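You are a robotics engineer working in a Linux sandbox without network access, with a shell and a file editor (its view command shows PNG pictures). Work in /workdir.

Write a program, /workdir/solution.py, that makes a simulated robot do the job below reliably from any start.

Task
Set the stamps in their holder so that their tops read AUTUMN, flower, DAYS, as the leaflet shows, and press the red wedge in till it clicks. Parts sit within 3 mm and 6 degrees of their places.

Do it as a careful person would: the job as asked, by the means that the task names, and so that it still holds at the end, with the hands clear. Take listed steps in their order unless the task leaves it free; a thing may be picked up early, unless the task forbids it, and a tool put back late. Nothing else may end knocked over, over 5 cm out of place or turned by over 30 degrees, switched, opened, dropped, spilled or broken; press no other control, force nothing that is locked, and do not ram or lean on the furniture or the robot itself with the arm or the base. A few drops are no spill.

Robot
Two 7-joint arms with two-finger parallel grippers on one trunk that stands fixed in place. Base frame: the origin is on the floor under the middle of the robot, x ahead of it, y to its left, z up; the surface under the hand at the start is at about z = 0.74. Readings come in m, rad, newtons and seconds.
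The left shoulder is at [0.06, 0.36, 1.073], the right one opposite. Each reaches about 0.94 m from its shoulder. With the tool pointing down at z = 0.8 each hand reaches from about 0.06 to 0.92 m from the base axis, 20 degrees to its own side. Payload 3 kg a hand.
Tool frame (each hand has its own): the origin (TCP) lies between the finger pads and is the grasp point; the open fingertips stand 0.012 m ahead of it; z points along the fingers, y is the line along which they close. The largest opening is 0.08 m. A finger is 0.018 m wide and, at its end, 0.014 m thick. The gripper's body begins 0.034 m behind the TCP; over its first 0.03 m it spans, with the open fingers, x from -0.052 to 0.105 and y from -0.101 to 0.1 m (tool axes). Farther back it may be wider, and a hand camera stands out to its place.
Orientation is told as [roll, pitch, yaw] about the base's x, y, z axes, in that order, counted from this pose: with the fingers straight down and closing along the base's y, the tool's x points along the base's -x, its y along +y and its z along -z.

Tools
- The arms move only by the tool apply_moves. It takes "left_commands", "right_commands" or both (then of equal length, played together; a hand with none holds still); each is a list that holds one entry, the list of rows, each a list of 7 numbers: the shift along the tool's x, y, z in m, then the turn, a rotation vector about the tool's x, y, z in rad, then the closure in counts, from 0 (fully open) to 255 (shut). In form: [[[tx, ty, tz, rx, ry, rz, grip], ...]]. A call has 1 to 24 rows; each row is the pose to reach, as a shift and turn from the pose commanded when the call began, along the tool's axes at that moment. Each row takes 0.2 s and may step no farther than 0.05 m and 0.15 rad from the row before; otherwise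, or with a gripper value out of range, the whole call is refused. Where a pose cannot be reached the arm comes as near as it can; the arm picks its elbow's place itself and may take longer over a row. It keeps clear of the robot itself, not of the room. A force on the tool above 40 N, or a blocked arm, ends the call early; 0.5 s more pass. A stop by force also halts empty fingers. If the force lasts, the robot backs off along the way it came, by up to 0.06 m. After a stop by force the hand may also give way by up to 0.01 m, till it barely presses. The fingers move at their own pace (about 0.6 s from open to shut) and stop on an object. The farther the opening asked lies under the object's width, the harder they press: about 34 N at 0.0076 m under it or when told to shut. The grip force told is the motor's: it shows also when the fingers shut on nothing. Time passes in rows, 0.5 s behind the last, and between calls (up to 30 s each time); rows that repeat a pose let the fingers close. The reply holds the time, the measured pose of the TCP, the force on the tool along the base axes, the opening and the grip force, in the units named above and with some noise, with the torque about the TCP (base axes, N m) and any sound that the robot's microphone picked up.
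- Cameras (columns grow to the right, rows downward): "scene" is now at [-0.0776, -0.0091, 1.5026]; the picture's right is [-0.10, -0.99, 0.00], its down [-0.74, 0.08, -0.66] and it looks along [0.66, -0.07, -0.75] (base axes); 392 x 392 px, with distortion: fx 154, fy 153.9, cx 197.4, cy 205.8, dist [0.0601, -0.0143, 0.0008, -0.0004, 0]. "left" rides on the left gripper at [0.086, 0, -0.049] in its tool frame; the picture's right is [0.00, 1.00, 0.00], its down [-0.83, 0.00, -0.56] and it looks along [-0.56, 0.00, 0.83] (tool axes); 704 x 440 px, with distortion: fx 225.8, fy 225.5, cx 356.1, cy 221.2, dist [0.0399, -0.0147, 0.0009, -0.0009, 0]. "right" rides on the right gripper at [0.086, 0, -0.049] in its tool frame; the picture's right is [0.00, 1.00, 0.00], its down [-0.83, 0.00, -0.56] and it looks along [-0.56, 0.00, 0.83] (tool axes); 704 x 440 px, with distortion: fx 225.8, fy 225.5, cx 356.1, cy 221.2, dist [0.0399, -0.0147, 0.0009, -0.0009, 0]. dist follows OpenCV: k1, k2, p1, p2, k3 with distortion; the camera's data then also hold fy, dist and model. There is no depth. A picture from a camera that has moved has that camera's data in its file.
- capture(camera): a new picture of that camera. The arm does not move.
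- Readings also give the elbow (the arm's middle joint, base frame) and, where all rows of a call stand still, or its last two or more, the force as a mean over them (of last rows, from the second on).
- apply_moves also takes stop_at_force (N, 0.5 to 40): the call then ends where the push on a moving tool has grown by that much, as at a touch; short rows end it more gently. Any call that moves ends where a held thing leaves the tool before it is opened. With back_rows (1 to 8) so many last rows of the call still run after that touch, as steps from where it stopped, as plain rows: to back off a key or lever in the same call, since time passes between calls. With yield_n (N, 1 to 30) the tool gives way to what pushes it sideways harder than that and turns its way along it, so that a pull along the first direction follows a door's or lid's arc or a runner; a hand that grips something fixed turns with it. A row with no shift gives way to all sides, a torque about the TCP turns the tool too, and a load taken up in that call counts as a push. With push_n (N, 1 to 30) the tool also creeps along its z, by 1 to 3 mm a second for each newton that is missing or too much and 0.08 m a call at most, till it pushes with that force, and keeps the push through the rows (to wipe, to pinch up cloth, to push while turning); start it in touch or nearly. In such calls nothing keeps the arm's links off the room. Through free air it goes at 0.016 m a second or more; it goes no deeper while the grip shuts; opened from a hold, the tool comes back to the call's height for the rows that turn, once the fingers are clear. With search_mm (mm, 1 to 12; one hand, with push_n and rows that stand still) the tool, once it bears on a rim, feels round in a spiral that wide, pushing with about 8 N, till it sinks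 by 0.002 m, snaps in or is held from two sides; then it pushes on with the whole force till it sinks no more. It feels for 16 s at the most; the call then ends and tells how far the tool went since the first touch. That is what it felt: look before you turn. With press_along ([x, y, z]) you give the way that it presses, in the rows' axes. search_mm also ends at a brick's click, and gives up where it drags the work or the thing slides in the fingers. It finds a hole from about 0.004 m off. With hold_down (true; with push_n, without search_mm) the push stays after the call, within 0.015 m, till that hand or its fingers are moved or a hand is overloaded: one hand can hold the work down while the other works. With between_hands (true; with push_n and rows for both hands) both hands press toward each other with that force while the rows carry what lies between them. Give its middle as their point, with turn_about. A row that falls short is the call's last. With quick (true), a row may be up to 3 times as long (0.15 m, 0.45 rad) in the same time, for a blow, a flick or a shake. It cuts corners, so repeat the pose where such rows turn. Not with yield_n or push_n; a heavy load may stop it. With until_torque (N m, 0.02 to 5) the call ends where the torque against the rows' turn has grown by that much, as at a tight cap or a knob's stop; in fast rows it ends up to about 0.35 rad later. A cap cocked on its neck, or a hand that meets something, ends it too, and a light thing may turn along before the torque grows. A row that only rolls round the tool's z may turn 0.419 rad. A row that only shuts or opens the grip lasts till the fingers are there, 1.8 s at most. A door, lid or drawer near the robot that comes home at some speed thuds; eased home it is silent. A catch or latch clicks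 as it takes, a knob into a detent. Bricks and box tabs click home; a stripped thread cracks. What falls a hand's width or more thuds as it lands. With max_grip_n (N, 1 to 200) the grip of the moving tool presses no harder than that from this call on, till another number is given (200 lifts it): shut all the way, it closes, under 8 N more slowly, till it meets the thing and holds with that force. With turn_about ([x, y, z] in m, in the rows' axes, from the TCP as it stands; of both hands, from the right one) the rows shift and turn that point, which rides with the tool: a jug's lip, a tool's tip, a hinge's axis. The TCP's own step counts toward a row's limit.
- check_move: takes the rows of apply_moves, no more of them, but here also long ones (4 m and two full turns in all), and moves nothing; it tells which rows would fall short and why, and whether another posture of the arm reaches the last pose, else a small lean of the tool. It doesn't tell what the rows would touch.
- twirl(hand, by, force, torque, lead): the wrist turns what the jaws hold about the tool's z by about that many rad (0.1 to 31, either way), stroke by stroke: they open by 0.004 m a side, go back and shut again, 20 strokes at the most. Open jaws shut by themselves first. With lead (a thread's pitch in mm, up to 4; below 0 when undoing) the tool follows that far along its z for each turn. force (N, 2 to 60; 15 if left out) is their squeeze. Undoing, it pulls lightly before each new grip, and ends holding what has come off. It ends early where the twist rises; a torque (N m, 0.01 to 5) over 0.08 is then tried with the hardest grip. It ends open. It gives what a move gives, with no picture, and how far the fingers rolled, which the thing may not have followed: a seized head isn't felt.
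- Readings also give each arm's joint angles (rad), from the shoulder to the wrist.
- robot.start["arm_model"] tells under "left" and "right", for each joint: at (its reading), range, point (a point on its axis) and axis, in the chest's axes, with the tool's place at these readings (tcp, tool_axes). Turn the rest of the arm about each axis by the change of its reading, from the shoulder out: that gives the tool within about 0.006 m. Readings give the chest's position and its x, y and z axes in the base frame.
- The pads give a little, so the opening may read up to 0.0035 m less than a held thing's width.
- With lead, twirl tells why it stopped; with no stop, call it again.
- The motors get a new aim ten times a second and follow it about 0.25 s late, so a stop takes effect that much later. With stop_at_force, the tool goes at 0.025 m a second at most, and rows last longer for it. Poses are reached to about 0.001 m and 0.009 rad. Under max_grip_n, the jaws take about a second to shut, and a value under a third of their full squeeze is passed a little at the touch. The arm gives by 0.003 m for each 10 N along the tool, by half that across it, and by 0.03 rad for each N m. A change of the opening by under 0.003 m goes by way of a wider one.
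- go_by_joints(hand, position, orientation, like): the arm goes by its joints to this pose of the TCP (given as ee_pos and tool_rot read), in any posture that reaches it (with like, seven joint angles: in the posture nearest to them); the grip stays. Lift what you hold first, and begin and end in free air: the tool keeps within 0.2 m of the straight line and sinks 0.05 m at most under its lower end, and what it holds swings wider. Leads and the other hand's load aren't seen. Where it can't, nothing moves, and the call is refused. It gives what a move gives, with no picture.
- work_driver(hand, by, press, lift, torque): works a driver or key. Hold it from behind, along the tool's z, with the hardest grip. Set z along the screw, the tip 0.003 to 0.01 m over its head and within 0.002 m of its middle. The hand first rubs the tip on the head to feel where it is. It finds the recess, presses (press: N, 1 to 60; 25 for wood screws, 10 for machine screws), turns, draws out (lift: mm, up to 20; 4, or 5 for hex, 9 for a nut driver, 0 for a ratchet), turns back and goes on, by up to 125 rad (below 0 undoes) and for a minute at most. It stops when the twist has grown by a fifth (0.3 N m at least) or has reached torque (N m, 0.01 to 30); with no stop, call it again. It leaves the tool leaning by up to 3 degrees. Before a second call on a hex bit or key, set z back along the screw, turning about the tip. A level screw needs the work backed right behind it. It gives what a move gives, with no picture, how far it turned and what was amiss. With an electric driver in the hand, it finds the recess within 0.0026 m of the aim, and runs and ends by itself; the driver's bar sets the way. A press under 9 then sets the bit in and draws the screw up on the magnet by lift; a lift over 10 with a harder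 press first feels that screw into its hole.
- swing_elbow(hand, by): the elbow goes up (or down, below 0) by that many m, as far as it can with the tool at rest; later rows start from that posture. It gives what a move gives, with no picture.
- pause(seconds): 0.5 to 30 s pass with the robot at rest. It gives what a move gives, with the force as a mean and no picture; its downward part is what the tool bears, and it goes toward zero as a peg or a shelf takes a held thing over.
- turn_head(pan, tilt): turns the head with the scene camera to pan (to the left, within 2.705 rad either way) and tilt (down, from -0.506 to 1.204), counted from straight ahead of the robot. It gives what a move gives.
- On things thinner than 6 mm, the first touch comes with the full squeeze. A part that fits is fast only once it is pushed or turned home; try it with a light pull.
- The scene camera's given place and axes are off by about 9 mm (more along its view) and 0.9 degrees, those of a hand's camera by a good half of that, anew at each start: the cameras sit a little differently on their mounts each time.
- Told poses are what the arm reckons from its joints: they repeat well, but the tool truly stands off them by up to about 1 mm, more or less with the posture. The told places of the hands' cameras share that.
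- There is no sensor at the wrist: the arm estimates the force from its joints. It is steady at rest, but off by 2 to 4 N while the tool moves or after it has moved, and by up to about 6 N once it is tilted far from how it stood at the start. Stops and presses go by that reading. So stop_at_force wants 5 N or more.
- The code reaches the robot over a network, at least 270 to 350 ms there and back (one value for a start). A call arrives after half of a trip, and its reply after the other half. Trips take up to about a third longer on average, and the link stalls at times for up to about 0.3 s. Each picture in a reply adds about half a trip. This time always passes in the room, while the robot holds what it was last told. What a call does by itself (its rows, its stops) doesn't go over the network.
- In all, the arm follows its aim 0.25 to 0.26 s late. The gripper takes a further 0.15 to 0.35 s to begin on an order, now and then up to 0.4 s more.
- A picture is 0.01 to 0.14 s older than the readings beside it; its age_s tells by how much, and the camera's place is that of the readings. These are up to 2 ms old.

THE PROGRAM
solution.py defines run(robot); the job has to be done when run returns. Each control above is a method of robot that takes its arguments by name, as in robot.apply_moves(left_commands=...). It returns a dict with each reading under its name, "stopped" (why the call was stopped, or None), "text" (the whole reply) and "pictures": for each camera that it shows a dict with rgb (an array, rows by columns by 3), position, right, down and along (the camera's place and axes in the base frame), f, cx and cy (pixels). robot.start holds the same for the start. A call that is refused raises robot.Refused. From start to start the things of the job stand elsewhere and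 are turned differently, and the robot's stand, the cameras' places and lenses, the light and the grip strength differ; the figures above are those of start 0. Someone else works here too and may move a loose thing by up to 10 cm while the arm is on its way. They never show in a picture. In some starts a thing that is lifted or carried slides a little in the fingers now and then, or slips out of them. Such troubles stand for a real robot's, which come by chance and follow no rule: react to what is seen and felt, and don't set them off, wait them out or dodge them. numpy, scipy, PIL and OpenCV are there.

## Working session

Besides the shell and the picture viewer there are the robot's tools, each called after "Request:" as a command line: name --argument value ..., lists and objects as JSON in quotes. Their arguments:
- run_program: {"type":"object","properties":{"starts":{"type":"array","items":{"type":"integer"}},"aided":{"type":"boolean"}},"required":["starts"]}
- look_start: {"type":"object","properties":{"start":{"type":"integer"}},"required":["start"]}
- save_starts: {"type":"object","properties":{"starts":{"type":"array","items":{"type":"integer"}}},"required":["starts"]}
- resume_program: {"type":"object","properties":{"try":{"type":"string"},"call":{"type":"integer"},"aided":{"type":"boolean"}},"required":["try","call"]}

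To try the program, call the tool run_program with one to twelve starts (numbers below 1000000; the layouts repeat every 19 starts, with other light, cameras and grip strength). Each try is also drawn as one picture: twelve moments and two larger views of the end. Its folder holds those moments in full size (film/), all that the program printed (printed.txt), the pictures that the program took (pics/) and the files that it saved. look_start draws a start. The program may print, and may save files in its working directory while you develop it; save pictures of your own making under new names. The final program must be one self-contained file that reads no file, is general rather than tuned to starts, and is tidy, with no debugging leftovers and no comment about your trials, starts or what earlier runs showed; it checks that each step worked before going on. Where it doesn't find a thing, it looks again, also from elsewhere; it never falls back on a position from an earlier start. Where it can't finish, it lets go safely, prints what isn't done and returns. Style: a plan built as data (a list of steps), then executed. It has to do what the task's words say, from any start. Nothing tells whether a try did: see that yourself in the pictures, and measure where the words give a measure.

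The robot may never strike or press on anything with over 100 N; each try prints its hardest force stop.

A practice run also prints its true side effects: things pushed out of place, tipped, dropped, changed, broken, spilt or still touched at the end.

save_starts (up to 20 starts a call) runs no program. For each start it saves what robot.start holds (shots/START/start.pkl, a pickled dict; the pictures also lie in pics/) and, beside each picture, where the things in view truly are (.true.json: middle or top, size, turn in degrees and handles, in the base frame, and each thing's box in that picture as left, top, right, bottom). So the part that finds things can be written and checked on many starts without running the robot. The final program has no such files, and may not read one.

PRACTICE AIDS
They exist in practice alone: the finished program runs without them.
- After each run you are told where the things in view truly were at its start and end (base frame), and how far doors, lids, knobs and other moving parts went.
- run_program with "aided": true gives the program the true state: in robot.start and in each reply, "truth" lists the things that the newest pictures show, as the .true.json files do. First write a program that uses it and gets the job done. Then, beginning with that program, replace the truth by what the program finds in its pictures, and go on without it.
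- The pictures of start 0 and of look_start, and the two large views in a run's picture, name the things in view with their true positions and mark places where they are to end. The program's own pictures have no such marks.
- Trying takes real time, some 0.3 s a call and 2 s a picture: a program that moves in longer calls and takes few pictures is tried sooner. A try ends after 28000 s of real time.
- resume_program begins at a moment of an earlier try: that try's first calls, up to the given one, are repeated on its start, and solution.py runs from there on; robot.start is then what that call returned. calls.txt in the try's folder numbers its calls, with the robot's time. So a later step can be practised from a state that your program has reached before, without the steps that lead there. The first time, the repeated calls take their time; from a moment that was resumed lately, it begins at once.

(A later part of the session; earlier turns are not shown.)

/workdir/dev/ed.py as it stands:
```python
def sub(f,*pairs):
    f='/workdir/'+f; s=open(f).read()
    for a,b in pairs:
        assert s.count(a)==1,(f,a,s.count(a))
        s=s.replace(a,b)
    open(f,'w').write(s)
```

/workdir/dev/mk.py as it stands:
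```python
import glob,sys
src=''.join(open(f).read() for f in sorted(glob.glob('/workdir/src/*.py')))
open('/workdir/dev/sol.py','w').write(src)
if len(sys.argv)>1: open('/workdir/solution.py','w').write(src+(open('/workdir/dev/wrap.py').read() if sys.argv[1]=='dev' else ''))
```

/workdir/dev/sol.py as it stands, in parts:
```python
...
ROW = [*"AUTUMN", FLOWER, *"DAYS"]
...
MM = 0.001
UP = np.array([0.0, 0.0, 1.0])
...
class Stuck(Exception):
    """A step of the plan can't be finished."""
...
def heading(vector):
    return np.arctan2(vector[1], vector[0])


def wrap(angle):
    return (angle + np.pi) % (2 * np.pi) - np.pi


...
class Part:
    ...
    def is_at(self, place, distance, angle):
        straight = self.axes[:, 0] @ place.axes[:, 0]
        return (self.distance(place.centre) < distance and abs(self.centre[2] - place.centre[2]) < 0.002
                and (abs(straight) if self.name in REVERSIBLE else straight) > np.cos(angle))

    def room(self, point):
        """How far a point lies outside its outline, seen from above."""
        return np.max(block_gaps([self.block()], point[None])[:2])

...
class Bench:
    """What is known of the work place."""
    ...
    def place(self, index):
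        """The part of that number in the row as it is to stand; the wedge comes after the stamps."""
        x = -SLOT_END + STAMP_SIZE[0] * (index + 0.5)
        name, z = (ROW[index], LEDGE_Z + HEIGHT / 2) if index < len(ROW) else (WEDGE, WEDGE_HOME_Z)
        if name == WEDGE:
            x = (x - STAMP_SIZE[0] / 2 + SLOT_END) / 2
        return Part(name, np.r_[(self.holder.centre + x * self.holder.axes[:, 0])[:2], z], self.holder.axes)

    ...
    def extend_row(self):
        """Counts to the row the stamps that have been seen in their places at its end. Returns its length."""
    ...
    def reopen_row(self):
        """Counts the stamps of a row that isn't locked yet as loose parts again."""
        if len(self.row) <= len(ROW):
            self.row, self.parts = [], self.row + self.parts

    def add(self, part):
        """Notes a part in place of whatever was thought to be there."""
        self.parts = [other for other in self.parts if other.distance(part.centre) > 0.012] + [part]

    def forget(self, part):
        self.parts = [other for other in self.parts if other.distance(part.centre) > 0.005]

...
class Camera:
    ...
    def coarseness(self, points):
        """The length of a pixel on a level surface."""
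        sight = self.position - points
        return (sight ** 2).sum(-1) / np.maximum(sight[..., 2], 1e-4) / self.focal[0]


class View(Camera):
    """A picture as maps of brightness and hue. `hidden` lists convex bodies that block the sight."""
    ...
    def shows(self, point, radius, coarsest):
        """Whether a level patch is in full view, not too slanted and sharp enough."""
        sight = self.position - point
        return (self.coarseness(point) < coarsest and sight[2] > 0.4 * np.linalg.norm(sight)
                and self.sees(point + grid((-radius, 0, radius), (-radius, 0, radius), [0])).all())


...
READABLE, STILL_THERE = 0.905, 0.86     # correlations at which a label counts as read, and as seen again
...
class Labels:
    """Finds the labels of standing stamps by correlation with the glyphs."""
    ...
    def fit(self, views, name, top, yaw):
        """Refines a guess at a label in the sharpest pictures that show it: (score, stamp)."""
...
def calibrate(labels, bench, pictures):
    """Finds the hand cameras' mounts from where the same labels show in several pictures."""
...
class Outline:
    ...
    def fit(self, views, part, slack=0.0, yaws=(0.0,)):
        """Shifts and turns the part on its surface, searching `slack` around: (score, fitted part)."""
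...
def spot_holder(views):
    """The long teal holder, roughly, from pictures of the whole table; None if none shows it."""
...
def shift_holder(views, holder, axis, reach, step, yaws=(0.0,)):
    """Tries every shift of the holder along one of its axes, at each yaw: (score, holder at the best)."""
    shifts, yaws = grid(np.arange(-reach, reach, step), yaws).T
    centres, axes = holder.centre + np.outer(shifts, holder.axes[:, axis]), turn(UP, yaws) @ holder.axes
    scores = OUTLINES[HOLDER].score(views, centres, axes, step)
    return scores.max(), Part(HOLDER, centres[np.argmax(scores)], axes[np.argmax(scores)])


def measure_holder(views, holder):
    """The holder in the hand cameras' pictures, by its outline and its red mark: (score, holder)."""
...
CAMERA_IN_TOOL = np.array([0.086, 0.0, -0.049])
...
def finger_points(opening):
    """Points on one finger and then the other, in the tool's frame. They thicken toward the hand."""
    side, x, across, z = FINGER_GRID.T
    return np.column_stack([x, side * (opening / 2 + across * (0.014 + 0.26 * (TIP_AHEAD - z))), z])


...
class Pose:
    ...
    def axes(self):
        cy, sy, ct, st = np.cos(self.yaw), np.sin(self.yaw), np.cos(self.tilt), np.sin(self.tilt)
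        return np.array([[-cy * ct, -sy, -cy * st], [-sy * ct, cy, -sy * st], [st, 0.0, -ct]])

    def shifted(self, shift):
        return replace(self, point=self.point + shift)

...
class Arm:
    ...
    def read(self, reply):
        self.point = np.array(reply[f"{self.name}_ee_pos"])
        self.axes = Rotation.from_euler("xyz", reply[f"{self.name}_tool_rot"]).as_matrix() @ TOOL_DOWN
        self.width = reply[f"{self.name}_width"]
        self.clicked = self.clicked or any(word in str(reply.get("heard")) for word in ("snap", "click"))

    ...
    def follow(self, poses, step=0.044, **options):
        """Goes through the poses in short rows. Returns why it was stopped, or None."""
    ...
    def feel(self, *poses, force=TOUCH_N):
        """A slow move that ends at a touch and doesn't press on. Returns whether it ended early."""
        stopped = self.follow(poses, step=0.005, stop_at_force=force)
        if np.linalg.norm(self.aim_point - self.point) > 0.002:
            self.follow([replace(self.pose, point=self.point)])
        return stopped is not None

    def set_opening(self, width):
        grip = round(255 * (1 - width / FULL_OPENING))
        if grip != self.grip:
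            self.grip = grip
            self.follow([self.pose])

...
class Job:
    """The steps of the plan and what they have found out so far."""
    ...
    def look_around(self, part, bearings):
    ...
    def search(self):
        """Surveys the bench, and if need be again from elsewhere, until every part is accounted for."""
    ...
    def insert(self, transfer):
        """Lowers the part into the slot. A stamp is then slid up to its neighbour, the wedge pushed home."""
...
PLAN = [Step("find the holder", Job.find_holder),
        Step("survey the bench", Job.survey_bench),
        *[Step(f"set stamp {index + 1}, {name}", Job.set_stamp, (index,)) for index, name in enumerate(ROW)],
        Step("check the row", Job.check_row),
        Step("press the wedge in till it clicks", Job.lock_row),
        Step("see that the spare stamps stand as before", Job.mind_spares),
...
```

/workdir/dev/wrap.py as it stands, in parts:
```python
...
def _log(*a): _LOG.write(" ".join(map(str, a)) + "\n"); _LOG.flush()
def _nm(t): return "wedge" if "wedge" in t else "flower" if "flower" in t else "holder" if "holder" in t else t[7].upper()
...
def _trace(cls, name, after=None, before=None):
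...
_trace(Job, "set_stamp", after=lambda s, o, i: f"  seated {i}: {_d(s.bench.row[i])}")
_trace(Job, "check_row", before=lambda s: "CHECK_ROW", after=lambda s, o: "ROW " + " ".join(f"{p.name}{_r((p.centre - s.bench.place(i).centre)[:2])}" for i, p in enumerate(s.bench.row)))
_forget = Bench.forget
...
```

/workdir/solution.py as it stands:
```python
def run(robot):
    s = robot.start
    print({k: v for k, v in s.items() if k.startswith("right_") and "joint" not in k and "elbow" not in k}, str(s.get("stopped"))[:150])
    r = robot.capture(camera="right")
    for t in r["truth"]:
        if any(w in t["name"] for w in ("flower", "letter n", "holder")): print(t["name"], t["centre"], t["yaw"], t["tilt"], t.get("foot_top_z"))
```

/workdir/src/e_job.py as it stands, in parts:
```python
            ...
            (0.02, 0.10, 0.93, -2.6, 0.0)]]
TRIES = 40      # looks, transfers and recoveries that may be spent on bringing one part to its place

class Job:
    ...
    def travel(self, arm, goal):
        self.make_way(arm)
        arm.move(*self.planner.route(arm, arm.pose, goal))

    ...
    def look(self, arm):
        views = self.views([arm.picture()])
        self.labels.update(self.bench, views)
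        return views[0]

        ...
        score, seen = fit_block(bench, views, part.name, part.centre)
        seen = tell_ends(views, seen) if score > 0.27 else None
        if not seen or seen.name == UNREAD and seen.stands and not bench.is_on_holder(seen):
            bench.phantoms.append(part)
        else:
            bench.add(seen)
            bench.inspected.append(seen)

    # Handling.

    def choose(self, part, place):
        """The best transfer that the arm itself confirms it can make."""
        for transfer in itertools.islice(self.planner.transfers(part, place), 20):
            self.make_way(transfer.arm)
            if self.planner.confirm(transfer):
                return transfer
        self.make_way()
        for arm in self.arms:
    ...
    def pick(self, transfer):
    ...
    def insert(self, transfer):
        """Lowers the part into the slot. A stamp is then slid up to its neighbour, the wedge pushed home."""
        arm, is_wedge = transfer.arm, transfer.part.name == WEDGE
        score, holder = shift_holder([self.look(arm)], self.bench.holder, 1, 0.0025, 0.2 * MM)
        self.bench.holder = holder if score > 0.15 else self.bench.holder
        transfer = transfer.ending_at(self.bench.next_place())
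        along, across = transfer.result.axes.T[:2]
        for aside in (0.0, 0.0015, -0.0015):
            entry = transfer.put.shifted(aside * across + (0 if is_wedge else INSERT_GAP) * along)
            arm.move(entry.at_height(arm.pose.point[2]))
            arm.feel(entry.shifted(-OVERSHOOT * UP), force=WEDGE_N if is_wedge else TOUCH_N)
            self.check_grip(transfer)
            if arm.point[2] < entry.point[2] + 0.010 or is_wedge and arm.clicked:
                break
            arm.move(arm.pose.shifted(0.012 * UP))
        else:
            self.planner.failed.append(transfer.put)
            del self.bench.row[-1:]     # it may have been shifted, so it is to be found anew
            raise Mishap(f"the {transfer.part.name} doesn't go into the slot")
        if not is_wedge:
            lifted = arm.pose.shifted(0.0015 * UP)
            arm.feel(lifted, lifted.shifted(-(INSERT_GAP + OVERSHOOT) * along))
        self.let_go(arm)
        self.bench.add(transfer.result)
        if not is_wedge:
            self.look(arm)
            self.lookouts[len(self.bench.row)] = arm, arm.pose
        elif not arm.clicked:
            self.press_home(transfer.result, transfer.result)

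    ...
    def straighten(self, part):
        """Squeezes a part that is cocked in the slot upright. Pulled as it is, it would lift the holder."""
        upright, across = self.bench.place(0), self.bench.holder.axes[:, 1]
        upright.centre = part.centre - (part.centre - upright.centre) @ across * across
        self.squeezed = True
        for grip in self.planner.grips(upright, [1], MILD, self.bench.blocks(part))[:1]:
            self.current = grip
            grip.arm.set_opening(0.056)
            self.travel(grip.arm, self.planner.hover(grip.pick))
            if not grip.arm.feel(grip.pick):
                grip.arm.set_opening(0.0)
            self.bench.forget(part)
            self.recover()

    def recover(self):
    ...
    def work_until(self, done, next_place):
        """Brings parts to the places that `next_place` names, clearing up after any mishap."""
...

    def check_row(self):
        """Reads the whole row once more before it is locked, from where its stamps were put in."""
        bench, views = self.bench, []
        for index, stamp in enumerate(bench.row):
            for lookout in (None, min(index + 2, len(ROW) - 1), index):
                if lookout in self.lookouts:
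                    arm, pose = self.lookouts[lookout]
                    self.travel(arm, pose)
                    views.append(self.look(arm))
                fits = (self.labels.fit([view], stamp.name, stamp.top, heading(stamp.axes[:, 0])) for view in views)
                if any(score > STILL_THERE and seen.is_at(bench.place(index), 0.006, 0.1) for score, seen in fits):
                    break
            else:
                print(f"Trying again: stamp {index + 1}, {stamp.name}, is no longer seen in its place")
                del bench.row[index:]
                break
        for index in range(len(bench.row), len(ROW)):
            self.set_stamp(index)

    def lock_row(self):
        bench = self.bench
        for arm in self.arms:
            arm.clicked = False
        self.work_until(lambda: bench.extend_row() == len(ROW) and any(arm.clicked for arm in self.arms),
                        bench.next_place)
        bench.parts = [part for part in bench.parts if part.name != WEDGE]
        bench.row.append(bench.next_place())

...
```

Request:
resume_program --try "020_start110" --call 170 --aided true

```text
start 110: the program ran to its end; ended at 302 s after 1 calls; force stops 0; side effects: type is still touched; picture: runs/025_start110/film.png
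truly, at the start (base frame, m): letter a stamp middle [0.587, 0.128, 0.776], turned -13.0 degrees; letter a stamp middle [0.521, 0.068, 0.776], turned 34.0 degrees; letter d stamp middle [0.61, -0.053, 0.776], turned -101.0 degrees; letter m stamp middle [0.711, 0.138, 0.776], turned -121.0 degrees; letter n stamp middle [0.557, -0.128, 0.776], turned 60.0 degrees; letter s stamp middle [0.528, -0.076, 0.776], turned -11.0 degrees; letter t stamp middle [0.443, -0.029, 0.758], turned -27.0 degrees; letter u stamp middle [0.667, 0.149, 0.776], turned -19.0 degrees; letter u stamp middle [0.522, -0.252, 0.776], turned 93.0 degrees; letter y stamp middle [0.509, 0.026, 0.776], turned -132.0 degrees; flower stamp middle [0.544, -0.349, 0.776], turned 64.0 degrees; locking wedge middle [0.622, 0.068, 0.776], turned -27.0 degrees; letter e stamp middle [0.585, 0.24, 0.776], turned -98.0 degrees; letter o stamp middle [0.53, 0.13, 0.776], turned -104.0 degrees; letter r stamp middle [0.64, -0.17, 0.776], turned -81.0 degrees; stamp project board middle [0.63, -0.02, 0.755], turned -90.0 degrees
truly, at the end (base frame, m): letter a stamp middle [0.706, 0.078, 0.78], turned -90.0 degrees; letter a stamp middle [0.521, 0.068, 0.776], turned 34.0 degrees; letter d stamp middle [0.61, -0.053, 0.776], turned -101.0 degrees; letter m stamp middle [0.705, 0.006, 0.78], turned -91.0 degrees; letter n stamp middle [0.705, -0.016, 0.78], turned 90.0 degrees; letter s stamp middle [0.528, -0.076, 0.776], turned -11.0 degrees; letter t stamp middle [0.706, 0.042, 0.78], turned -90.0 degrees; letter u stamp middle [0.706, 0.06, 0.78], turned -90.0 degrees; letter u stamp middle [0.706, 0.024, 0.78], turned -90.0 degrees; letter y stamp middle [0.509, 0.026, 0.776], turned -132.0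 degrees; flower stamp middle [0.705, -0.038, 0.79], turned 90.0 degrees; locking wedge middle [0.622, 0.068, 0.776], turned -27.0 degrees; stamp holder middle [0.706, -0.019, 0.768], turned -90.0 degrees; stamp project board middle [0.63, -0.02, 0.755], turned -90.0 degrees; letter r stamp middle [0.64, -0.17, 0.776], turned -81.0 degrees; title stamp leaflet middle [0.917, -0.08, 0.873], turned -91.0 degrees
{'right_ee_pos': [0.7053, -0.0387, 0.8056], 'right_tool_rot': [-0.002, 0.0, 1.566], 'right_ft_force': [0.0, 1.5, 0.5], 'right_wrist_torque': [-0.24, -0.02, 0.03], 'right_width': 0.0216, 'right_grasp_force': 20.0} stopped in row 12 (right hand): the force on the tool changed by as much as was asked; the commanded pose now lies on the row's line, as far along as 
letter n stamp [0.705, -0.016, 0.78] 90.0 0 [0.762, 0.798]
flower stamp [0.705, -0.038, 0.79] 90.0 2 [0.772, 0.808]
stamp holder [0.706, -0.019, 0.768] -90.0 0 [0.758, 0.779]
```

Request:
resume_program --try "020_start110" --call 171 --aided true

```text
start 110: the program ran to its end; ended at 304 s after 1 calls; force stops 0; side effects: type is still touched; picture: runs/026_start110/film.png
truly, at the start (base frame, m): letter a stamp middle [0.587, 0.128, 0.776], turned -13.0 degrees; letter a stamp middle [0.521, 0.068, 0.776], turned 34.0 degrees; letter d stamp middle [0.61, -0.053, 0.776], turned -101.0 degrees; letter m stamp middle [0.711, 0.138, 0.776], turned -121.0 degrees; letter n stamp middle [0.557, -0.128, 0.776], turned 60.0 degrees; letter s stamp middle [0.528, -0.076, 0.776], turned -11.0 degrees; letter t stamp middle [0.443, -0.029, 0.758], turned -27.0 degrees; letter u stamp middle [0.667, 0.149, 0.776], turned -19.0 degrees; letter u stamp middle [0.522, -0.252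, 0.776], turned 93.0 degrees; letter y stamp middle [0.509, 0.026, 0.776], turned -132.0 degrees; flower stamp middle [0.544, -0.349, 0.776], turned 64.0 degrees; locking wedge middle [0.622, 0.068, 0.776], turned -27.0 degrees; letter e stamp middle [0.585, 0.24, 0.776], turned -98.0 degrees; letter o stamp middle [0.53, 0.13, 0.776], turned -104.0 degrees; letter r stamp middle [0.64, -0.17, 0.776], turned -81.0 degrees; stamp project board middle [0.63, -0.02, 0.755], turned -90.0 degrees
truly, at the end (base frame, m): letter a stamp middle [0.706, 0.078, 0.78], turned -90.0 degrees; letter a stamp middle [0.521, 0.068, 0.776], turned 34.0 degrees; letter d stamp middle [0.61, -0.053, 0.776], turned -101.0 degrees; letter m stamp middle [0.706, 0.007, 0.78], turned -90.0 degrees; letter n stamp middle [0.706, -0.011, 0.78], turned 90.0 degrees; letter s stamp middle [0.528, -0.076, 0.776], turned -11.0 degrees; letter t stamp middle [0.706, 0.043, 0.78], turned -90.0 degrees; letter u stamp middle [0.706, 0.061, 0.78], turned -90.0 degrees; letter u stamp middle [0.706, 0.025, 0.78], turned -90.0 degrees; letter y stamp middle [0.509, 0.026, 0.776], turned -132.0 degrees; flower stamp middle [0.706, -0.028, 0.792], turned 90.0 degrees; locking wedge middle [0.622, 0.068, 0.776], turned -27.0 degrees; stamp holder middle [0.705, -0.019, 0.768], turned -90.0 degrees; stamp project board middle [0.63, -0.02, 0.755], turned -90.0 degrees; letter r stamp middle [0.64, -0.17, 0.776], turned -81.0 degrees; title stamp leaflet middle [0.917, -0.08, 0.873], turned -91.0 degrees
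{'right_ee_pos': [0.7058, -0.0291, 0.8075], 'right_tool_rot': [-0.002, 0.005, 1.566], 'right_ft_force': [0.8, -2.4, 0.8], 'right_wrist_torque': [-0.24, 0.19, 0.11], 'right_width': 0.0216, 'right_grasp_force': 20.0} stopped in row 5 (right hand): the force on the tool changed by as much as was asked; the commanded pose now lies on the row's line, as far along as t
letter n stamp [0.706, -0.011, 0.78] 90.0 1 [0.762, 0.798]
flower stamp [0.706, -0.028, 0.792] 90.0 1 [0.773, 0.81]
stamp holder [0.705, -0.019, 0.768] -90.0 0 [0.758, 0.779]
```

```bash
cd /workdir && cat > dev/zz3.py <<'EOF'
import re,glob,numpy as np,collections
D=[];S=[];L=[];tilts=[]
for f in sorted(glob.glob('runs/0[012]*_start*/log.txt')):
    run=int(f.split('/')[1][:3])
    if run<8: continue
    put=None;Fs=[];t=None
    for line in open(f):
        m=re.search(r'choose (\S+) .*-> SLOT (\w+) pick .* put (\[.*?\]) (-?\d+)/(-?\d+)',line)
        if m: put=eval(m.group(3)); name=m.group(1); t=(m.group(2),m.group(4),m.group(5)); Fs=[]
        elif 'choose' in line: put=None
        m=re.search(r' F p(\[.*?\]) r.*? f(\[.*?\]) w([\d.]+)',line)
        if m and put and float(m.group(3))<24: Fs.append((eval(m.group(1)),eval(m.group(2))))
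        if line.startswith('  holder') and put and Fs and name!='wedge':
            D.append((Fs[0][0][2]-put[2],f,name,t,Fs[0][1],len(Fs)))
            if len(Fs)==2: S.append(Fs[1][0][1]-put[1])
            put=None
        m=re.search(r'seated \d+: .*err (\[.*?\]) yaw \S+ tilt (\d+)',line)
        if m: tilts.append(int(m.group(2)))
        if line.startswith('ROW'): L+=[eval(x) for x in re.findall(r'\[.*?\]',line)]
d=np.array([x[0] for x in D]); print(len(d),'stop above seat',sorted(collections.Counter(np.round(d).astype(int).tolist()).items()))
print('slide end',sorted(collections.Counter(np.round(S).astype(int).tolist()).items()))
L=np.array(L); print(len(L),'across',sorted(collections.Counter((np.round(L[:,0]*2)/2).tolist()).items())); print('along',sorted(collections.Counter(np.round(L[:,1]).astype(int).tolist()).items()))
print('tilts',collections.Counter(tilts))
for x in sorted(D,key=lambda x:-x[0])[:14]: print(round(x[0],1),x[1][5:17],*x[2:])
EOF
python3 dev/zz3.py
```

```text
517 stop above seat [(-3, 1), (-2, 3), (-1, 39), (0, 293), (1, 45), (2, 12), (3, 39), (4, 6), (5, 3), (6, 1), (7, 1), (10, 14), (11, 25), (12, 10), (13, 1), (14, 1), (15, 2), (17, 2), (18, 19)]
slide end [(-2, 6), (-1, 25), (0, 77), (1, 83), (2, 93), (3, 62), (4, 74), (5, 22), (7, 1), (13, 1)]
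418 across [(-2.0, 5), (-1.5, 3), (-1.0, 15), (-0.5, 64), (0.0, 148), (0.5, 104), (1.0, 33), (1.5, 23), (2.0, 20), (2.5, 3)]
along [(-4, 3), (-3, 9), (-2, 23), (-1, 55), (0, 174), (1, 121), (2, 32), (3, 1)]
tilts Counter({0: 486})
18.3 010_start21/ A ('left', '-89', '-10') [0.4, -1.4, -0.8] 3
18.2 010_start23/ A ('left', '-90', '0') [1.0, -0.6, 1.6] 3
18.2 010_start23/ A ('left', '-90', '0') [1.0, -1.2, 1.4] 3
18.1 010_start21/ A ('left', '-89', '-10') [0.5, -0.5, 0.4] 3
18.1 010_start23/ A ('left', '-90', '0') [0.8, -0.6, 0.6] 3
18.0 010_start21/ A ('left', '-89', '-10') [0.6, 0.4, -2.2] 3
18.0 010_start21/ A ('left', '-89', '-10') [0.7, 0.0, -2.6] 3
18.0 010_start23/ A ('left', '-90', '0') [2.2, -2.3, 0.2] 3
18.0 010_start23/ A ('left', '-90', '0') [3.1, -0.1, 0.8] 3
18.0 010_start23/ A ('left', '-90', '0') [1.4, -2.4, 2.3] 3
17.9 010_start21/ A ('left', '-89', '-10') [0.8, 0.5, -1.2] 3
17.9 010_start21/ A ('left', '-89', '-10') [0.9, -0.2, -0.8] 3
17.9 010_start21/ A ('left', '-89', '-10') [0.4, -0.1, -1.4] 3
17.9 010_start21/ A ('left', '-89', '-10') [-0.3, 0.7, -0.6] 3
```

```bash
cd /workdir && cat >> dev/zz3.py <<'EOF'
print('---')
for lo,hi in ((-1.5,1.5),(1.5,7.5),(9,13)):
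    X=[x for x in D if lo<=x[0]<hi]
    print(lo,hi,len(X),collections.Counter(x[3][2] for x in X).most_common(6),collections.Counter(x[1][5:8] for x in X).most_common(12), collections.Counter(x[2] for x in X).most_common(4))
X=[x for x in D if 1.5<=x[0]<7.5]
print([round(x[0],1) for x in X])
for x in X[-8:]: print(round(x[0],1),x[1][5:17],*x[2:])
EOF
python3 dev/zz3.py | sed -n '/^---/,$p' | cut -c1-600
```

```text
---
-1.5 1.5 377 [('0', 316), ('-10', 32), ('-20', 20), ('-23', 9)] [('011', 94), ('013', 92), ('012', 49), ('010', 39), ('018', 35), ('017', 30), ('014', 22), ('021', 9), ('015', 7)] [('A', 89), ('U', 81), ('T', 37), ('M', 37)]
1.5 7.5 62 [('0', 56), ('-10', 5), ('-20', 1)] [('011', 23), ('013', 14), ('012', 13), ('010', 5), ('017', 3), ('018', 2), ('014', 1), ('021', 1)] [('S', 36), ('T', 6), ('Y', 5), ('N', 5)]
9 13 49 [('0', 45), ('-20', 3), ('-10', 1)] [('013', 29), ('011', 7), ('012', 3), ('014', 3), ('018', 3), ('010', 2), ('015', 1), ('021', 1)] [('U', 13), ('M', 8), ('N', 5), ('T', 5)]
[1.8, 2.3, 2.8, 3.4, 2.4, 3.7, 2.6, 1.8, 2.9, 3.1, 2.9, 3.6, 3.3, 6.2, 3.7, 3.3, 3.6, 4.9, 2.6, 1.7, 2.3, 3.4, 2.6, 2.8, 2.7, 5.4, 3.2, 2.8, 7.4, 2.4, 3.3, 2.8, 3.1, 1.7, 1.9, 3.0, 1.6, 2.7, 3.0, 3.2, 2.7, 3.3, 2.9, 2.9, 1.6, 3.3, 2.4, 2.6, 3.1, 4.0, 2.6, 3.4, 4.3, 3.3, 3.0, 3.0, 4.8, 2.7, 2.9, 2.9, 2.8, 2.6]
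3.0 013_start75/ S ('right', '90', '-10') [-0.8, -0.6, 0.7] 2
3.0 014_start87/ S ('right', '90', '0') [1.3, -0.5, 0.9] 2
4.8 017_start12/ U ('left', '-90', '0') [-0.5, 0.6, 0.7] 2
2.7 017_start13/ S ('right', '90', '0') [-0.2, 1.2, -0.6] 2
2.9 017_start16/ S ('right', '90', '0') [-1.1, 0.4, 1.5] 2
2.9 018_start18/ S ('right', '90', '-10') [-0.3, 1.2, 1.7] 2
2.8 018_start3/l S ('right', '90', '-10') [0.8, 0.3, 1.2] 2
2.6 021_start110 S ('right', '90', '0') [0.1, 0.0, 2.2] 2
```

```bash
cd /workdir && python3 dev/mk.py && cat > dev/zz4.py <<'EOF'
# sideways offset of each seated label against the holder's outline in the same picture
import json,glob,sys,pickle,numpy as np,cv2
sys.path.insert(0,'dev')
from sol import *
from PIL import Image
def load(f):
    d=json.load(open(f)); d={k:(np.array(v) if isinstance(v,list) else v) for k,v in d.items()}
    d['rgb']=np.array(Image.open(f[:-5]+'.png').convert('RGB')); return d
CT=np.array([[0,1,0],[-.83,0,-.56],[-.56,0,.83]]).T
def hid(d,w):
    A=np.column_stack([d['right'],d['down'],d['along']])@CT.T; p=d['position']-A@CAMERA_IN_TOOL
    return [p+b@A.T for b in np.split(finger_points(w),2)]
L=Labels(); out=[]
for run in sys.argv[2:]:
    fs=sorted(glob.glob(f'{run}/pics/*_[lr]*.json'),key=lambda f:int(f.split('/')[-1].split('_')[0]))
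    fs=[f for f in fs if not f.split('/')[-1].startswith('000')]
    P=[(f.split('_')[-1][:-5],load(f)) for f in fs]
    S=[(h,d,hid(d,.08)) for h,d in P[:12] if d['position'][2]>.9]
    sc=glob.glob(f'{run}/pics/000_*.json')
    h0=spot_holder([View(load(f)) for f in sc]) if sc else None
    if h0 is None: h0=spot_holder([View(d,hidden=x) for _,d,x in S])
    b=Bench(h0); b.board=b.holder=measure_holder([View(d,hidden=x) for _,d,x in S],b.holder)[1]
    M=calibrate(L,b,S); b.holder=measure_holder([View(d,M[h],x) for h,d,x in S],b.holder)[1]
    for f,(h,d) in list(zip(fs,P))[12:]:
        if b.holder.room(d['position'])>.1 or d['position'][2]>.93: continue
        v=View(d,M[h],hid(d,.032)); hs=None
        for i in range(11):
            pl=b.place(i)
            if not v.shows(pl.top,.008,2*MM): continue
            s,seen=L.fit([v],pl.name,pl.top,heading(pl.axes[:,0]))
            if s>STILL_THERE and seen.is_at(pl,.006,.1):
                if hs is None: hs=shift_holder([v],b.holder,1,.004,.2*MM); hy=shift_holder([v],b.holder,1,.004,.2*MM,np.linspace(-.012,.012,7))
                out.append((run[5:],f.split('/')[-1][:-5],i,v.coarseness(pl.top)*1e3,hs[0],*[(seen.centre-H.centre)@H.axes[:,1]*1e3 for H in (hs[1],hy[1],b.holder)],abs((v.position-pl.top)@pl.axes[:,1])*1e3))
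pickle.dump(out,open(sys.argv[1],'wb'))
EOF
ls runs/020_start110/pics | head -4; (python3 dev/zz4.py /tmp/o1.pkl runs/020_start1{08,09,10,11,12,13,14,15,16} > /tmp/o1.log 2>&1 &) ; time python3 dev/zz4.py /tmp/o2.pkl runs/019_start* runs/020_start1{17,18,19} 2>&1 | tail -5; sleep 20; cat /tmp/o1.log | tail -5
```

```text
000_left.json
000_left.png
000_right.json
000_right.png
Traceback (most recent call last):
  File "/workdir/dev/zz4.py", line 23, in <module>
    M=calibrate(L,b,S); b.holder=measure_holder([View(d,M[h],x) for h,d,x in S],b.holder)[1]
                                                        ~^^^
TypeError: 'NoneType' object is not subscriptable
real	1m12.634s
user	1m16.127s
sys	0m1.012s
```

```bash
cd /workdir && sed -i 's/    M=calibrate(L,b,S); b.holder=/    M=calibrate(L,b,S)\n    if not M or len(M)<2: print("skip",run,len(S)); continue\n    b.holder=/; s/ if d\[.position.\]\[2\]>.9\]/ if d["position"][2]>.895]/' dev/zz4.py && python3 dev/zz4.py /tmp/o2.pkl runs/019_start* runs/020_start1{17,18,19} 2>&1 | tail -5; cat /tmp/o1.log | tail -3; cat > dev/zz5.py <<'EOF'
import pickle,numpy as np
O=[o for f in ('/tmp/o1.pkl','/tmp/o2.pkl') for o in pickle.load(open(f,'rb'))]
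bad=[o for o in O if o[0]=='020_start110' and o[2]==6]; good=[o for o in O if o not in bad]
for o in bad: print(o[1],np.round(o[3:],2))
G=np.array([o[3:] for o in good]); print(len(G))
for lo,hi in ((0,.6),(.6,.9),(.9,1.3),(1.3,2)):
    g=G[(G[:,0]>=lo)&(G[:,0]<hi)&(G[:,1]>.15)]
    print(lo,hi,len(g),[np.round(np.quantile(abs(g[:,k]),[.5,.9,.99,1]),1).tolist() for k in (2,3,4)])
print('low score',np.mean(G[:,1]<=.15))
for o in sorted([o for o in good if o[3]<.9],key=lambda o:-abs(o[5]))[:8]: print(*o[:3],np.round(o[3:],2))
EOF
python3 dev/zz5.py
```

```text
    M=calibrate(L,b,S); b.holder=measure_holder([View(d,M[h],x) for h,d,x in S],b.holder)[1]
                                                        ~^^^
TypeError: 'NoneType' object is not subscriptableTraceback (most recent call last):
  File "/workdir/dev/zz5.py", line 2, in <module>
    O=[o for f in ('/tmp/o1.pkl','/tmp/o2.pkl') for o in pickle.load(open(f,'rb'))]
                                                                     ~~~~^^^^^^^^
FileNotFoundError: [Errno 2] No such file or directory: '/tmp/o1.pkl'
```

```bash
cd /workdir && (python3 dev/zz4.py /tmp/o1.pkl runs/020_start1{08,09,10,11} > /tmp/o1.log 2>&1 &) ; python3 dev/zz4.py /tmp/o3.pkl runs/020_start1{12,13,14,15,16} 2>&1 | tail -3; sleep 15; cat /tmp/o1.log | tail -3; sed -i "s#'/tmp/o2.pkl')#'/tmp/o2.pkl','/tmp/o3.pkl')#" dev/zz5.py; python3 dev/zz5.py
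```

```text
skip runs/020_start113 12
206_right [ 0.75  0.46 -3.3  -3.3  -4.1   1.64]
211_right [  1.24   0.49  -1.6   -2.1   -2.2  107.09]
226_right [ 0.78  0.58 -3.6  -3.6  -4.2   0.96]
240_left [ 0.58  0.28 -3.8  -3.8  -2.6   3.78]
246_left [ 0.61  0.44 -3.3  -3.45 -2.9   5.86]
267_right [ 1.27  0.5  -3.2  -3.2  -4.    0.62]
286_right [ 1.47  0.42 -3.21 -3.21 -4.01  0.49]
290_left [ 1.54  0.36 -3.09 -3.09 -2.29  4.65]
293_right [ 1.48  0.44 -3.21 -3.21 -3.81  0.98]
1809
0 0.6 619 [[0.3, 0.7, 1.0, 1.6], [0.2, 0.6, 0.8, 1.0], [0.8, 1.9, 2.5, 2.8]]
0.6 0.9 578 [[0.2, 0.6, 1.3, 1.8], [0.2, 0.6, 1.4, 2.3], [0.9, 2.0, 2.6, 2.7]]
0.9 1.3 291 [[0.3, 0.7, 2.0, 2.5], [0.3, 0.8, 2.3, 2.9], [0.8, 1.6, 2.3, 2.5]]
1.3 2 274 [[0.3, 0.6, 1.3, 1.9], [0.3, 0.7, 1.3, 1.5], [0.8, 1.7, 2.2, 2.5]]
low score 0.025981205085682697
020_start111 163_left 3 [ 0.88  0.19 -1.8  -1.46 -1.8  73.42]
019_start103 159_right 1 [ 0.85  0.25 -1.6  -0.76 -1.   44.08]
019_start103 163_right 1 [ 0.85  0.28 -1.6  -2.04 -1.   43.78]
019_start104 263_right 5 [ 0.56  0.24 -1.6  -0.5  -1.2  36.19]
020_start111 163_left 2 [ 0.79  0.19 -1.5  -0.95 -1.5  73.42]
020_start115 282_left 5 [ 0.75  0.39 -1.4  -1.4  -0.6  72.96]
020_start115 287_left 5 [ 0.75  0.38 -1.4  -1.4  -0.8  73.54]
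019_start103 163_right 2 [ 0.73  0.28 -1.3  -1.97 -0.7  43.78]
```

```bash
cd /workdir && cat > /tmp/e3.py <<'EOF'
import sys; sys.path.insert(0,'dev')
from ed import sub
s=open('src/e_job.py').read()
old=s[s.index('    def check_row(self):'):s.index('    def lock_row(self):')]
sub('src/e_job.py',
('''        """Lowers the part into the slot. A stamp is then slid up to its neighbour, the wedge pushed home."""''',
 '''        """Lowers the part into the slot. A stamp is slid up to its neighbour and seated, the wedge pushed home."""'''),
('''            if arm.point[2] < entry.point[2] + 0.010 or is_wedge and arm.clicked:
''','''            if arm.point[2] < entry.point[2] + (0.010 if is_wedge else 0.006) or is_wedge and arm.clicked:
'''),
('''            arm.feel(lifted, lifted.shifted(-(INSERT_GAP + OVERSHOOT) * along))
''','''            arm.feel(lifted, lifted.shifted(-(INSERT_GAP + OVERSHOOT) * along))
            arm.feel(arm.pose.shifted(-OVERSHOOT * UP))
'''),
('''        """Squeezes a part that is cocked in the slot upright. Pulled as it is, it would lift the holder."""''',
 '''        """Squeezes a part that is cocked in the slot upright and seats it. Pulled, it would lift the holder."""'''),
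('''            grip.arm.set_opening(0.056)
''','''            grip.arm.set_opening(min(2 * abs((part.corners - upright.centre) @ across).max() + 0.014, FULL_OPENING))
'''),
('''                grip.arm.set_opening(0.0)
            self.bench.forget(part)
''','''                grip.arm.set_opening(0.0)
                grip.arm.feel(grip.pick.shifted(-OVERSHOOT * UP))
            self.bench.forget(part)
'''),
(old,'''    def check_row(self):
        """Reads the whole row once more before it is locked, and sets right what doesn't stand true."""
        bench = self.bench
        for _ in range(5):
            stamp, offset = self.first_flaw()
            if not stamp:
                return
            print(f"Trying again: the {stamp.name} isn't seen straight in its place")
            bench.reopen_row()
            if np.isfinite(offset):
                with contextlib.suppress(Mishap):
                    self.straighten(stamp)
            bench.forget(stamp)
            self.work_until(lambda: bench.extend_row() == len(ROW), bench.next_place)
        raise Stuck("the row doesn't come straight")

'''),
('''    # Handling.
''','''    def sideways_offset(self, view, place):
        """How far the label in that place is seen beside the slot's middle; infinite if it isn't seen."""
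        score, seen = self.labels.fit([view], place.name, place.top, heading(place.axes[:, 0]))
        if score < STILL_THERE or not seen.is_at(place, 0.006, 0.1):
            return np.inf
        holder = shift_holder([view], self.bench.holder, 1, 0.004, 0.2 * MM)[1]
        return abs((seen.centre - holder.centre) @ holder.axes[:, 1])

    def first_flaw(self):
        """Reads the row from where its stamps were put in. Returns the first that is off, and its offset."""
        views = []
        for index, stamp in enumerate(self.bench.row):
            for lookout in (None, min(index + 2, len(ROW) - 1), index):
                if lookout in self.lookouts:
                    arm, pose = self.lookouts[lookout]
                    with contextlib.suppress(Mishap):
                        self.travel(arm, pose)
                        views.append(self.look(arm))
                offset = min((self.sideways_offset(view, self.bench.place(index)) for view in views), default=np.inf)
                if offset < COCKED:
                    break
            else:
                return stamp, offset
        return None, 0.0

    # Handling.
'''),
('''TRIES = 40 ''','''COCKED = 0.002  # a stamp whose top is this far beside the slot's middle leans
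TRIES = 40 '''))
EOF
python3 /tmp/e3.py && grep -n "def straighten" -A18 src/e_job.py
```

```text
262:    def straighten(self, part):
263-        """Squeezes a part that is cocked in the slot upright and seats it. Pulled, it would lift the holder."""
264-        upright, across = self.bench.place(0), self.bench.holder.axes[:, 1]
265-        upright.centre = part.centre - (part.centre - upright.centre) @ across * across
266-        self.squeezed = True
267-        for grip in self.planner.grips(upright, [1], MILD, self.bench.blocks(part))[:1]:
268-            self.current = grip
269-            grip.arm.set_opening(min(2 * abs((part.corners - upright.centre) @ across).max() + 0.014, FULL_OPENING))
270-            self.travel(grip.arm, self.planner.hover(grip.pick))
271-            if not grip.arm.feel(grip.pick):
272-                grip.arm.set_opening(0.0)
273-                grip.arm.feel(grip.pick.shifted(-OVERSHOOT * UP))
274-            self.bench.forget(part)
275-            self.recover()
276-
277-    def recover(self):
278-        """Puts back what is still held, and lifts the open hand clear."""
279-        transfer, arm = self.current, self.current.arm
280-        if len(arm.load) and arm.width > transfer.width - 0.004:
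```

```bash
cd /workdir && cat > /tmp/e4.py <<'EOF'
import sys; sys.path.insert(0,'dev')
from ed import sub
s=open('src/e_job.py').read()
old=s[s.index('    def first_flaw(self):'):s.index('    # Handling.')]
sub('src/e_job.py',
(old,'''    def row_views(self, index, taken):
        """Yields the views taken so far, then new ones of that place of the row, which it adds to them."""
        yield from list(taken)
        for arm, pose in filter(None, map(self.lookouts.get, (min(index + 2, len(ROW) - 1), index))):
            with contextlib.suppress(Mishap):
                self.travel(arm, pose)
                taken.append(self.look(arm))
                yield taken[-1]
        place = self.bench.place(index)
        yield from self.look_around(place, heading(place.axes[:, 0]) + np.array([0, np.pi]))

    def first_flaw(self):
        """The first stamp of the row, if any, that isn't seen straight in its place, and its offset."""
        taken = []
        for index, stamp in enumerate(self.bench.row):
            offset = np.inf
            for view in self.row_views(index, taken):
                offset = min(offset, self.sideways_offset(view, self.bench.place(index)))
                if offset < COCKED:
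                    break
            else:
                return stamp, offset
        return None, 0.0

'''),
('''            if np.isfinite(offset):
                with contextlib.suppress(Mishap):
                    self.straighten(stamp)
            bench.forget(stamp)
''','''            bench.forget(stamp)
            if np.isfinite(offset):
                with contextlib.suppress(Mishap):
                    self.straighten(stamp)
'''))
sub('dev/wrap.py',('''_trace(Job, "check_row"''','''_trace(Job, "sideways_offset", after=lambda s, o, v, p: f"    off {p.name} {o*1000:.1f}")
_trace(Job, "check_row"'''))
EOF
python3 /tmp/e4.py && python3 dev/mk.py dev && awk 'length>120' dev/sol.py
cat > dev/cock.py <<'EOF'


# ---- practice harness: lets stamps go high and beside the slot's middle, so that they come to lean
_rng = np.random.default_rng(int(_tm.time() * 1000) % 100000); _cocked = set()
_let_go = Job.let_go
def _let_go2(self, arm):
    n = len(self.bench.row)
    if _tb.extract_stack()[-2].name == "insert" and n < 11 and n not in _cocked and n % 2 == 0:
        _cocked.add(n); a = self.bench.holder.axes[:, 1] * _rng.choice([-1, 1])
        arm.follow([arm.pose.shifted(_rng.uniform(.009, .013) * UP)]); arm.follow([arm.pose.shifted(_rng.uniform(.001, .0025) * a)])
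        _let_go(self, arm)
        T = [x for x in self.robot.capture(camera=arm.name)["truth"] if x["name"].startswith(("letter", "flower"))]
        x = min(T, key=lambda x: np.linalg.norm(x["centre"] - self.bench.place(n).centre)); _log("  COCKED", n, x["centre"], x["tilt"])
    else: _let_go(self, arm)
Job.let_go = _let_go2
_lock = Job.lock_row
def _lock2(self):
    _lock(self)
    T = self.robot.capture(camera="scene")["truth"] + self.robot.capture(camera="right")["truth"] + self.robot.capture(camera="left")["truth"]
    _log("TILTS", sorted({(_nm(t["name"]), t["tilt"]) for t in T if t["name"].startswith(("letter", "flower", "locking"))}))
for _s in PLAN: _s.action = _lock2 if _s.action is _lock else _s.action
EOF
cat dev/cock.py >> solution.py
```

```text
(no output)
```

Request:
run_program --starts '[110,119,109]' --aided true

```text
start 110: the program ran to its end; ended at 867 s after 496 calls; force stops 0; side effects: none; picture: runs/027_start110/film.png
truly, at the start (base frame, m): letter a stamp middle [0.587, 0.128, 0.776], turned -13.0 degrees; letter a stamp middle [0.521, 0.068, 0.776], turned 34.0 degrees; letter d stamp middle [0.61, -0.053, 0.776], turned -101.0 degrees; letter m stamp middle [0.711, 0.138, 0.776], turned -121.0 degrees; letter n stamp middle [0.557, -0.128, 0.776], turned 60.0 degrees; letter s stamp middle [0.528, -0.076, 0.776], turned -11.0 degrees; letter t stamp middle [0.443, -0.029, 0.758], turned -27.0 degrees; letter u stamp middle [0.667, 0.149, 0.776], turned -19.0 degrees; letter u stamp middle [0.522, -0.252, 0.776], turned 93.0 degrees; letter y stamp middle [0.509, 0.026, 0.776], turned -132.0 degrees; flower stamp middle [0.544, -0.349, 0.776], turned 64.0 degrees; locking wedge middle [0.622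, 0.068, 0.776], turned -27.0 degrees; letter e stamp middle [0.585, 0.24, 0.776], turned -98.0 degrees; letter o stamp middle [0.53, 0.13, 0.776], turned -104.0 degrees; letter r stamp middle [0.64, -0.17, 0.776], turned -81.0 degrees; stamp project board middle [0.63, -0.02, 0.755], turned -90.0 degrees
truly, at the end (base frame, m): letter a stamp middle [0.704, 0.078, 0.78], turned -90.0 degrees; letter a stamp middle [0.705, -0.066, 0.78], turned -90.0 degrees; letter d stamp middle [0.705, -0.048, 0.78], turned -90.0 degrees; letter m stamp middle [0.705, 0.006, 0.78], turned -90.0 degrees; letter n stamp middle [0.705, -0.012, 0.78], turned 90.0 degrees; letter s stamp middle [0.705, -0.103, 0.78], turned -90.0 degrees; letter t stamp middle [0.705, 0.042, 0.78], turned -90.0 degrees; letter u stamp middle [0.704, 0.06, 0.78], turned -90.0 degrees; letter u stamp middle [0.705, 0.024, 0.78], turned -90.0 degrees; letter y stamp middle [0.705, -0.084, 0.78], turned -90.0 degrees; flower stamp middle [0.705, -0.03, 0.78], turned 90.0 degrees; locking wedge middle [0.705, -0.119, 0.783], turned 90.0 degrees; cloth middle [0.624, 0.483, 0.746], its own corners [[0.486, 0.585, 0.743], [0.485, 0.378, 0.745], [0.775, 0.403, 0.741], [0.761, 0.542, 0.741]], 59% lying open; letter e stamp middle [0.585, 0.24, 0.776], turned -98.0 degrees
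Trying again: stopped in row 9 (left hand): the held thing left the tool; the commanded pose is now the measured one
Trying again: the Y isn't seen straight in its place
The stamps are set and the wedge has clicked.

start 119: the program ran to its end; ended at 1572 s after 751 calls; force stops 0; side effects: none; picture: runs/027_start119/film.png
truly, at the start (base frame, m): letter a stamp middle [0.754, -0.145, 0.776], turned -133.0 degrees; letter a stamp middle [0.66, -0.133, 0.776], turned 62.0 degrees; letter d stamp middle [0.573, -0.162, 0.776], turned -61.0 degrees; letter m stamp middle [0.757, 0.139, 0.776], turned 86.0 degrees; letter n stamp middle [0.692, -0.06, 0.776], turned -15.0 degrees; letter s stamp middle [0.673, -0.324, 0.776], turned -119.0 degrees; letter t stamp middle [0.736, -0.028, 0.776], turned -139.0 degrees; letter u stamp middle [0.567, -0.301, 0.776], turned -60.0 degrees; letter u stamp middle [0.798, -0.231, 0.776], turned 139.0 degrees; letter y stamp middle [0.676, -0.389, 0.776], turned 63.0 degrees; flower stamp middle [0.85, -0.036, 0.776], turned 111.0 degrees; locking wedge middle [0.878, -0.111, 0.776], turned -164.0 degrees; letter o stamp middle [0.63, 0.08, 0.776], turned -104.0 degrees; letter r stamp middle [0.74, -0.22, 0.776], turned -81.0 degrees; letter e stamp middle [0.685, 0.19, 0.776], turned -98.0 degrees; stamp project board middle [0.73, -0.07, 0.755], turned -90.0 degrees
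truly, at the end (base frame, m): letter a stamp middle [0.805, 0.015, 0.781], turned -90.0 degrees; letter a stamp middle [0.802, -0.14, 0.788], turned -178.0 degrees; letter d stamp middle [0.804, -0.111, 0.787], turned -92.0 degrees; letter m stamp middle [0.805, -0.057, 0.785], turned -90.0 degrees; letter n stamp middle [0.594, 0.027, 0.776], turned -120.0 degrees; letter s stamp middle [0.673, -0.324, 0.776], turned -119.0 degrees; letter t stamp middle [0.805, -0.021, 0.783], turned -90.0 degrees; letter u stamp middle [0.805, -0.039, 0.784], turned -90.0 degrees; letter u stamp middle [0.805, -0.003, 0.782], turned -90.0 degrees; letter y stamp middle [0.676, -0.389, 0.776], turned 63.0 degrees; flower stamp middle [0.585, 0.012, 0.776], turned -120.0 degrees; locking wedge middle [0.878, -0.111, 0.776], turned -163.0 degrees
Trying again: the A doesn't go into the slot
Trying again: no grip on the flower
Trying again: no grip on the D
Trying again: no grip on the D
Trying again: no grip on the D
Trying again: no grip on the D
Trying again: no grip on the D
Trying again: no grip on the D
Trying again: no grip on the unread stamp
Stopped: the M won't go to its place. Not done: set stamp 9, A; set stamp 10, Y; set stamp 11, S; check the row; press the wedge in till it clicks; see that the spare stamps stand as before; take the hands clear.

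start 109: the program ran to its end; ended at 686 s after 411 calls; force stops 0; side effects: none; picture: runs/027_start109/film.png
truly, at the start (base frame, m): letter a stamp middle [0.596, 0.468, 0.776], turned -109.0 degrees; letter a stamp middle [0.48, 0.297, 0.776], turned -128.0 degrees; letter d stamp middle [0.633, 0.212, 0.776], turned -14.0 degrees; letter m stamp middle [0.631, 0.161, 0.776], turned 67.0 degrees; letter n stamp middle [0.479, 0.009, 0.776], turned -76.0 degrees; letter s stamp middle [0.663, -0.21, 0.776], turned -13.0 degrees; letter t stamp middle [0.607, 0.026, 0.776], turned 155.0 degrees; letter u stamp middle [0.773, 0.029, 0.776], turned 57.0 degrees; letter u stamp middle [0.486, -0.144, 0.776], turned 122.0 degrees; letter y stamp middle [0.415, 0.07, 0.751], turned -114.0 degrees; flower stamp middle [0.438, 0.172, 0.749], turned 132.0 degrees; locking wedge middle [0.555, 0.119, 0.776], turned 169.0 degrees; letter e stamp middle [0.585, 0.39, 0.776], turned -98.0 degrees; letter o stamp middle [0.53, 0.28, 0.776], turned -104.0 degrees; letter r stamp middle [0.64, -0.02, 0.776], turned -81.0 degrees; stamp project board middle [0.63, 0.13, 0.755], turned -90.0 degrees
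truly, at the end (base frame, m): letter a stamp middle [0.704, 0.081, 0.78], turned -90.0 degrees; letter a stamp middle [0.704, 0.228, 0.78], turned -90.0 degrees; letter d stamp middle [0.705, 0.099, 0.78], turned -90.0 degrees; letter m stamp middle [0.704, 0.155, 0.78], turned -90.0 degrees; letter n stamp middle [0.704, 0.136, 0.78], turned -90.0 degrees; letter s stamp middle [0.704, 0.045, 0.78], turned -90.0 degrees; letter t stamp middle [0.705, 0.191, 0.78], turned -90.0 degrees; letter u stamp middle [0.705, 0.209, 0.78], turned -90.0 degrees; letter u stamp middle [0.704, 0.173, 0.78], turned -90.0 degrees; letter y stamp middle [0.704, 0.063, 0.78], turned -90.0 degrees; flower stamp middle [0.705, 0.118, 0.78], turned 90.0 degrees; locking wedge middle [0.705, 0.03, 0.783], turned -90.0 degrees; letter e stamp middle [0.585, 0.39, 0.776], turned -98.0 degrees; letter o stamp middle [0.53, 0.28, 0.776], turned -104.0 degrees; cloth middle [0.624, 0.633, 0.746], its own corners [[0.486, 0.735, 0.743], [0.485, 0.528, 0.745], [0.775, 0.553, 0.741], [0.762, 0.691, 0.741]], 59% lying open
The stamps are set and the wedge has clicked.
```

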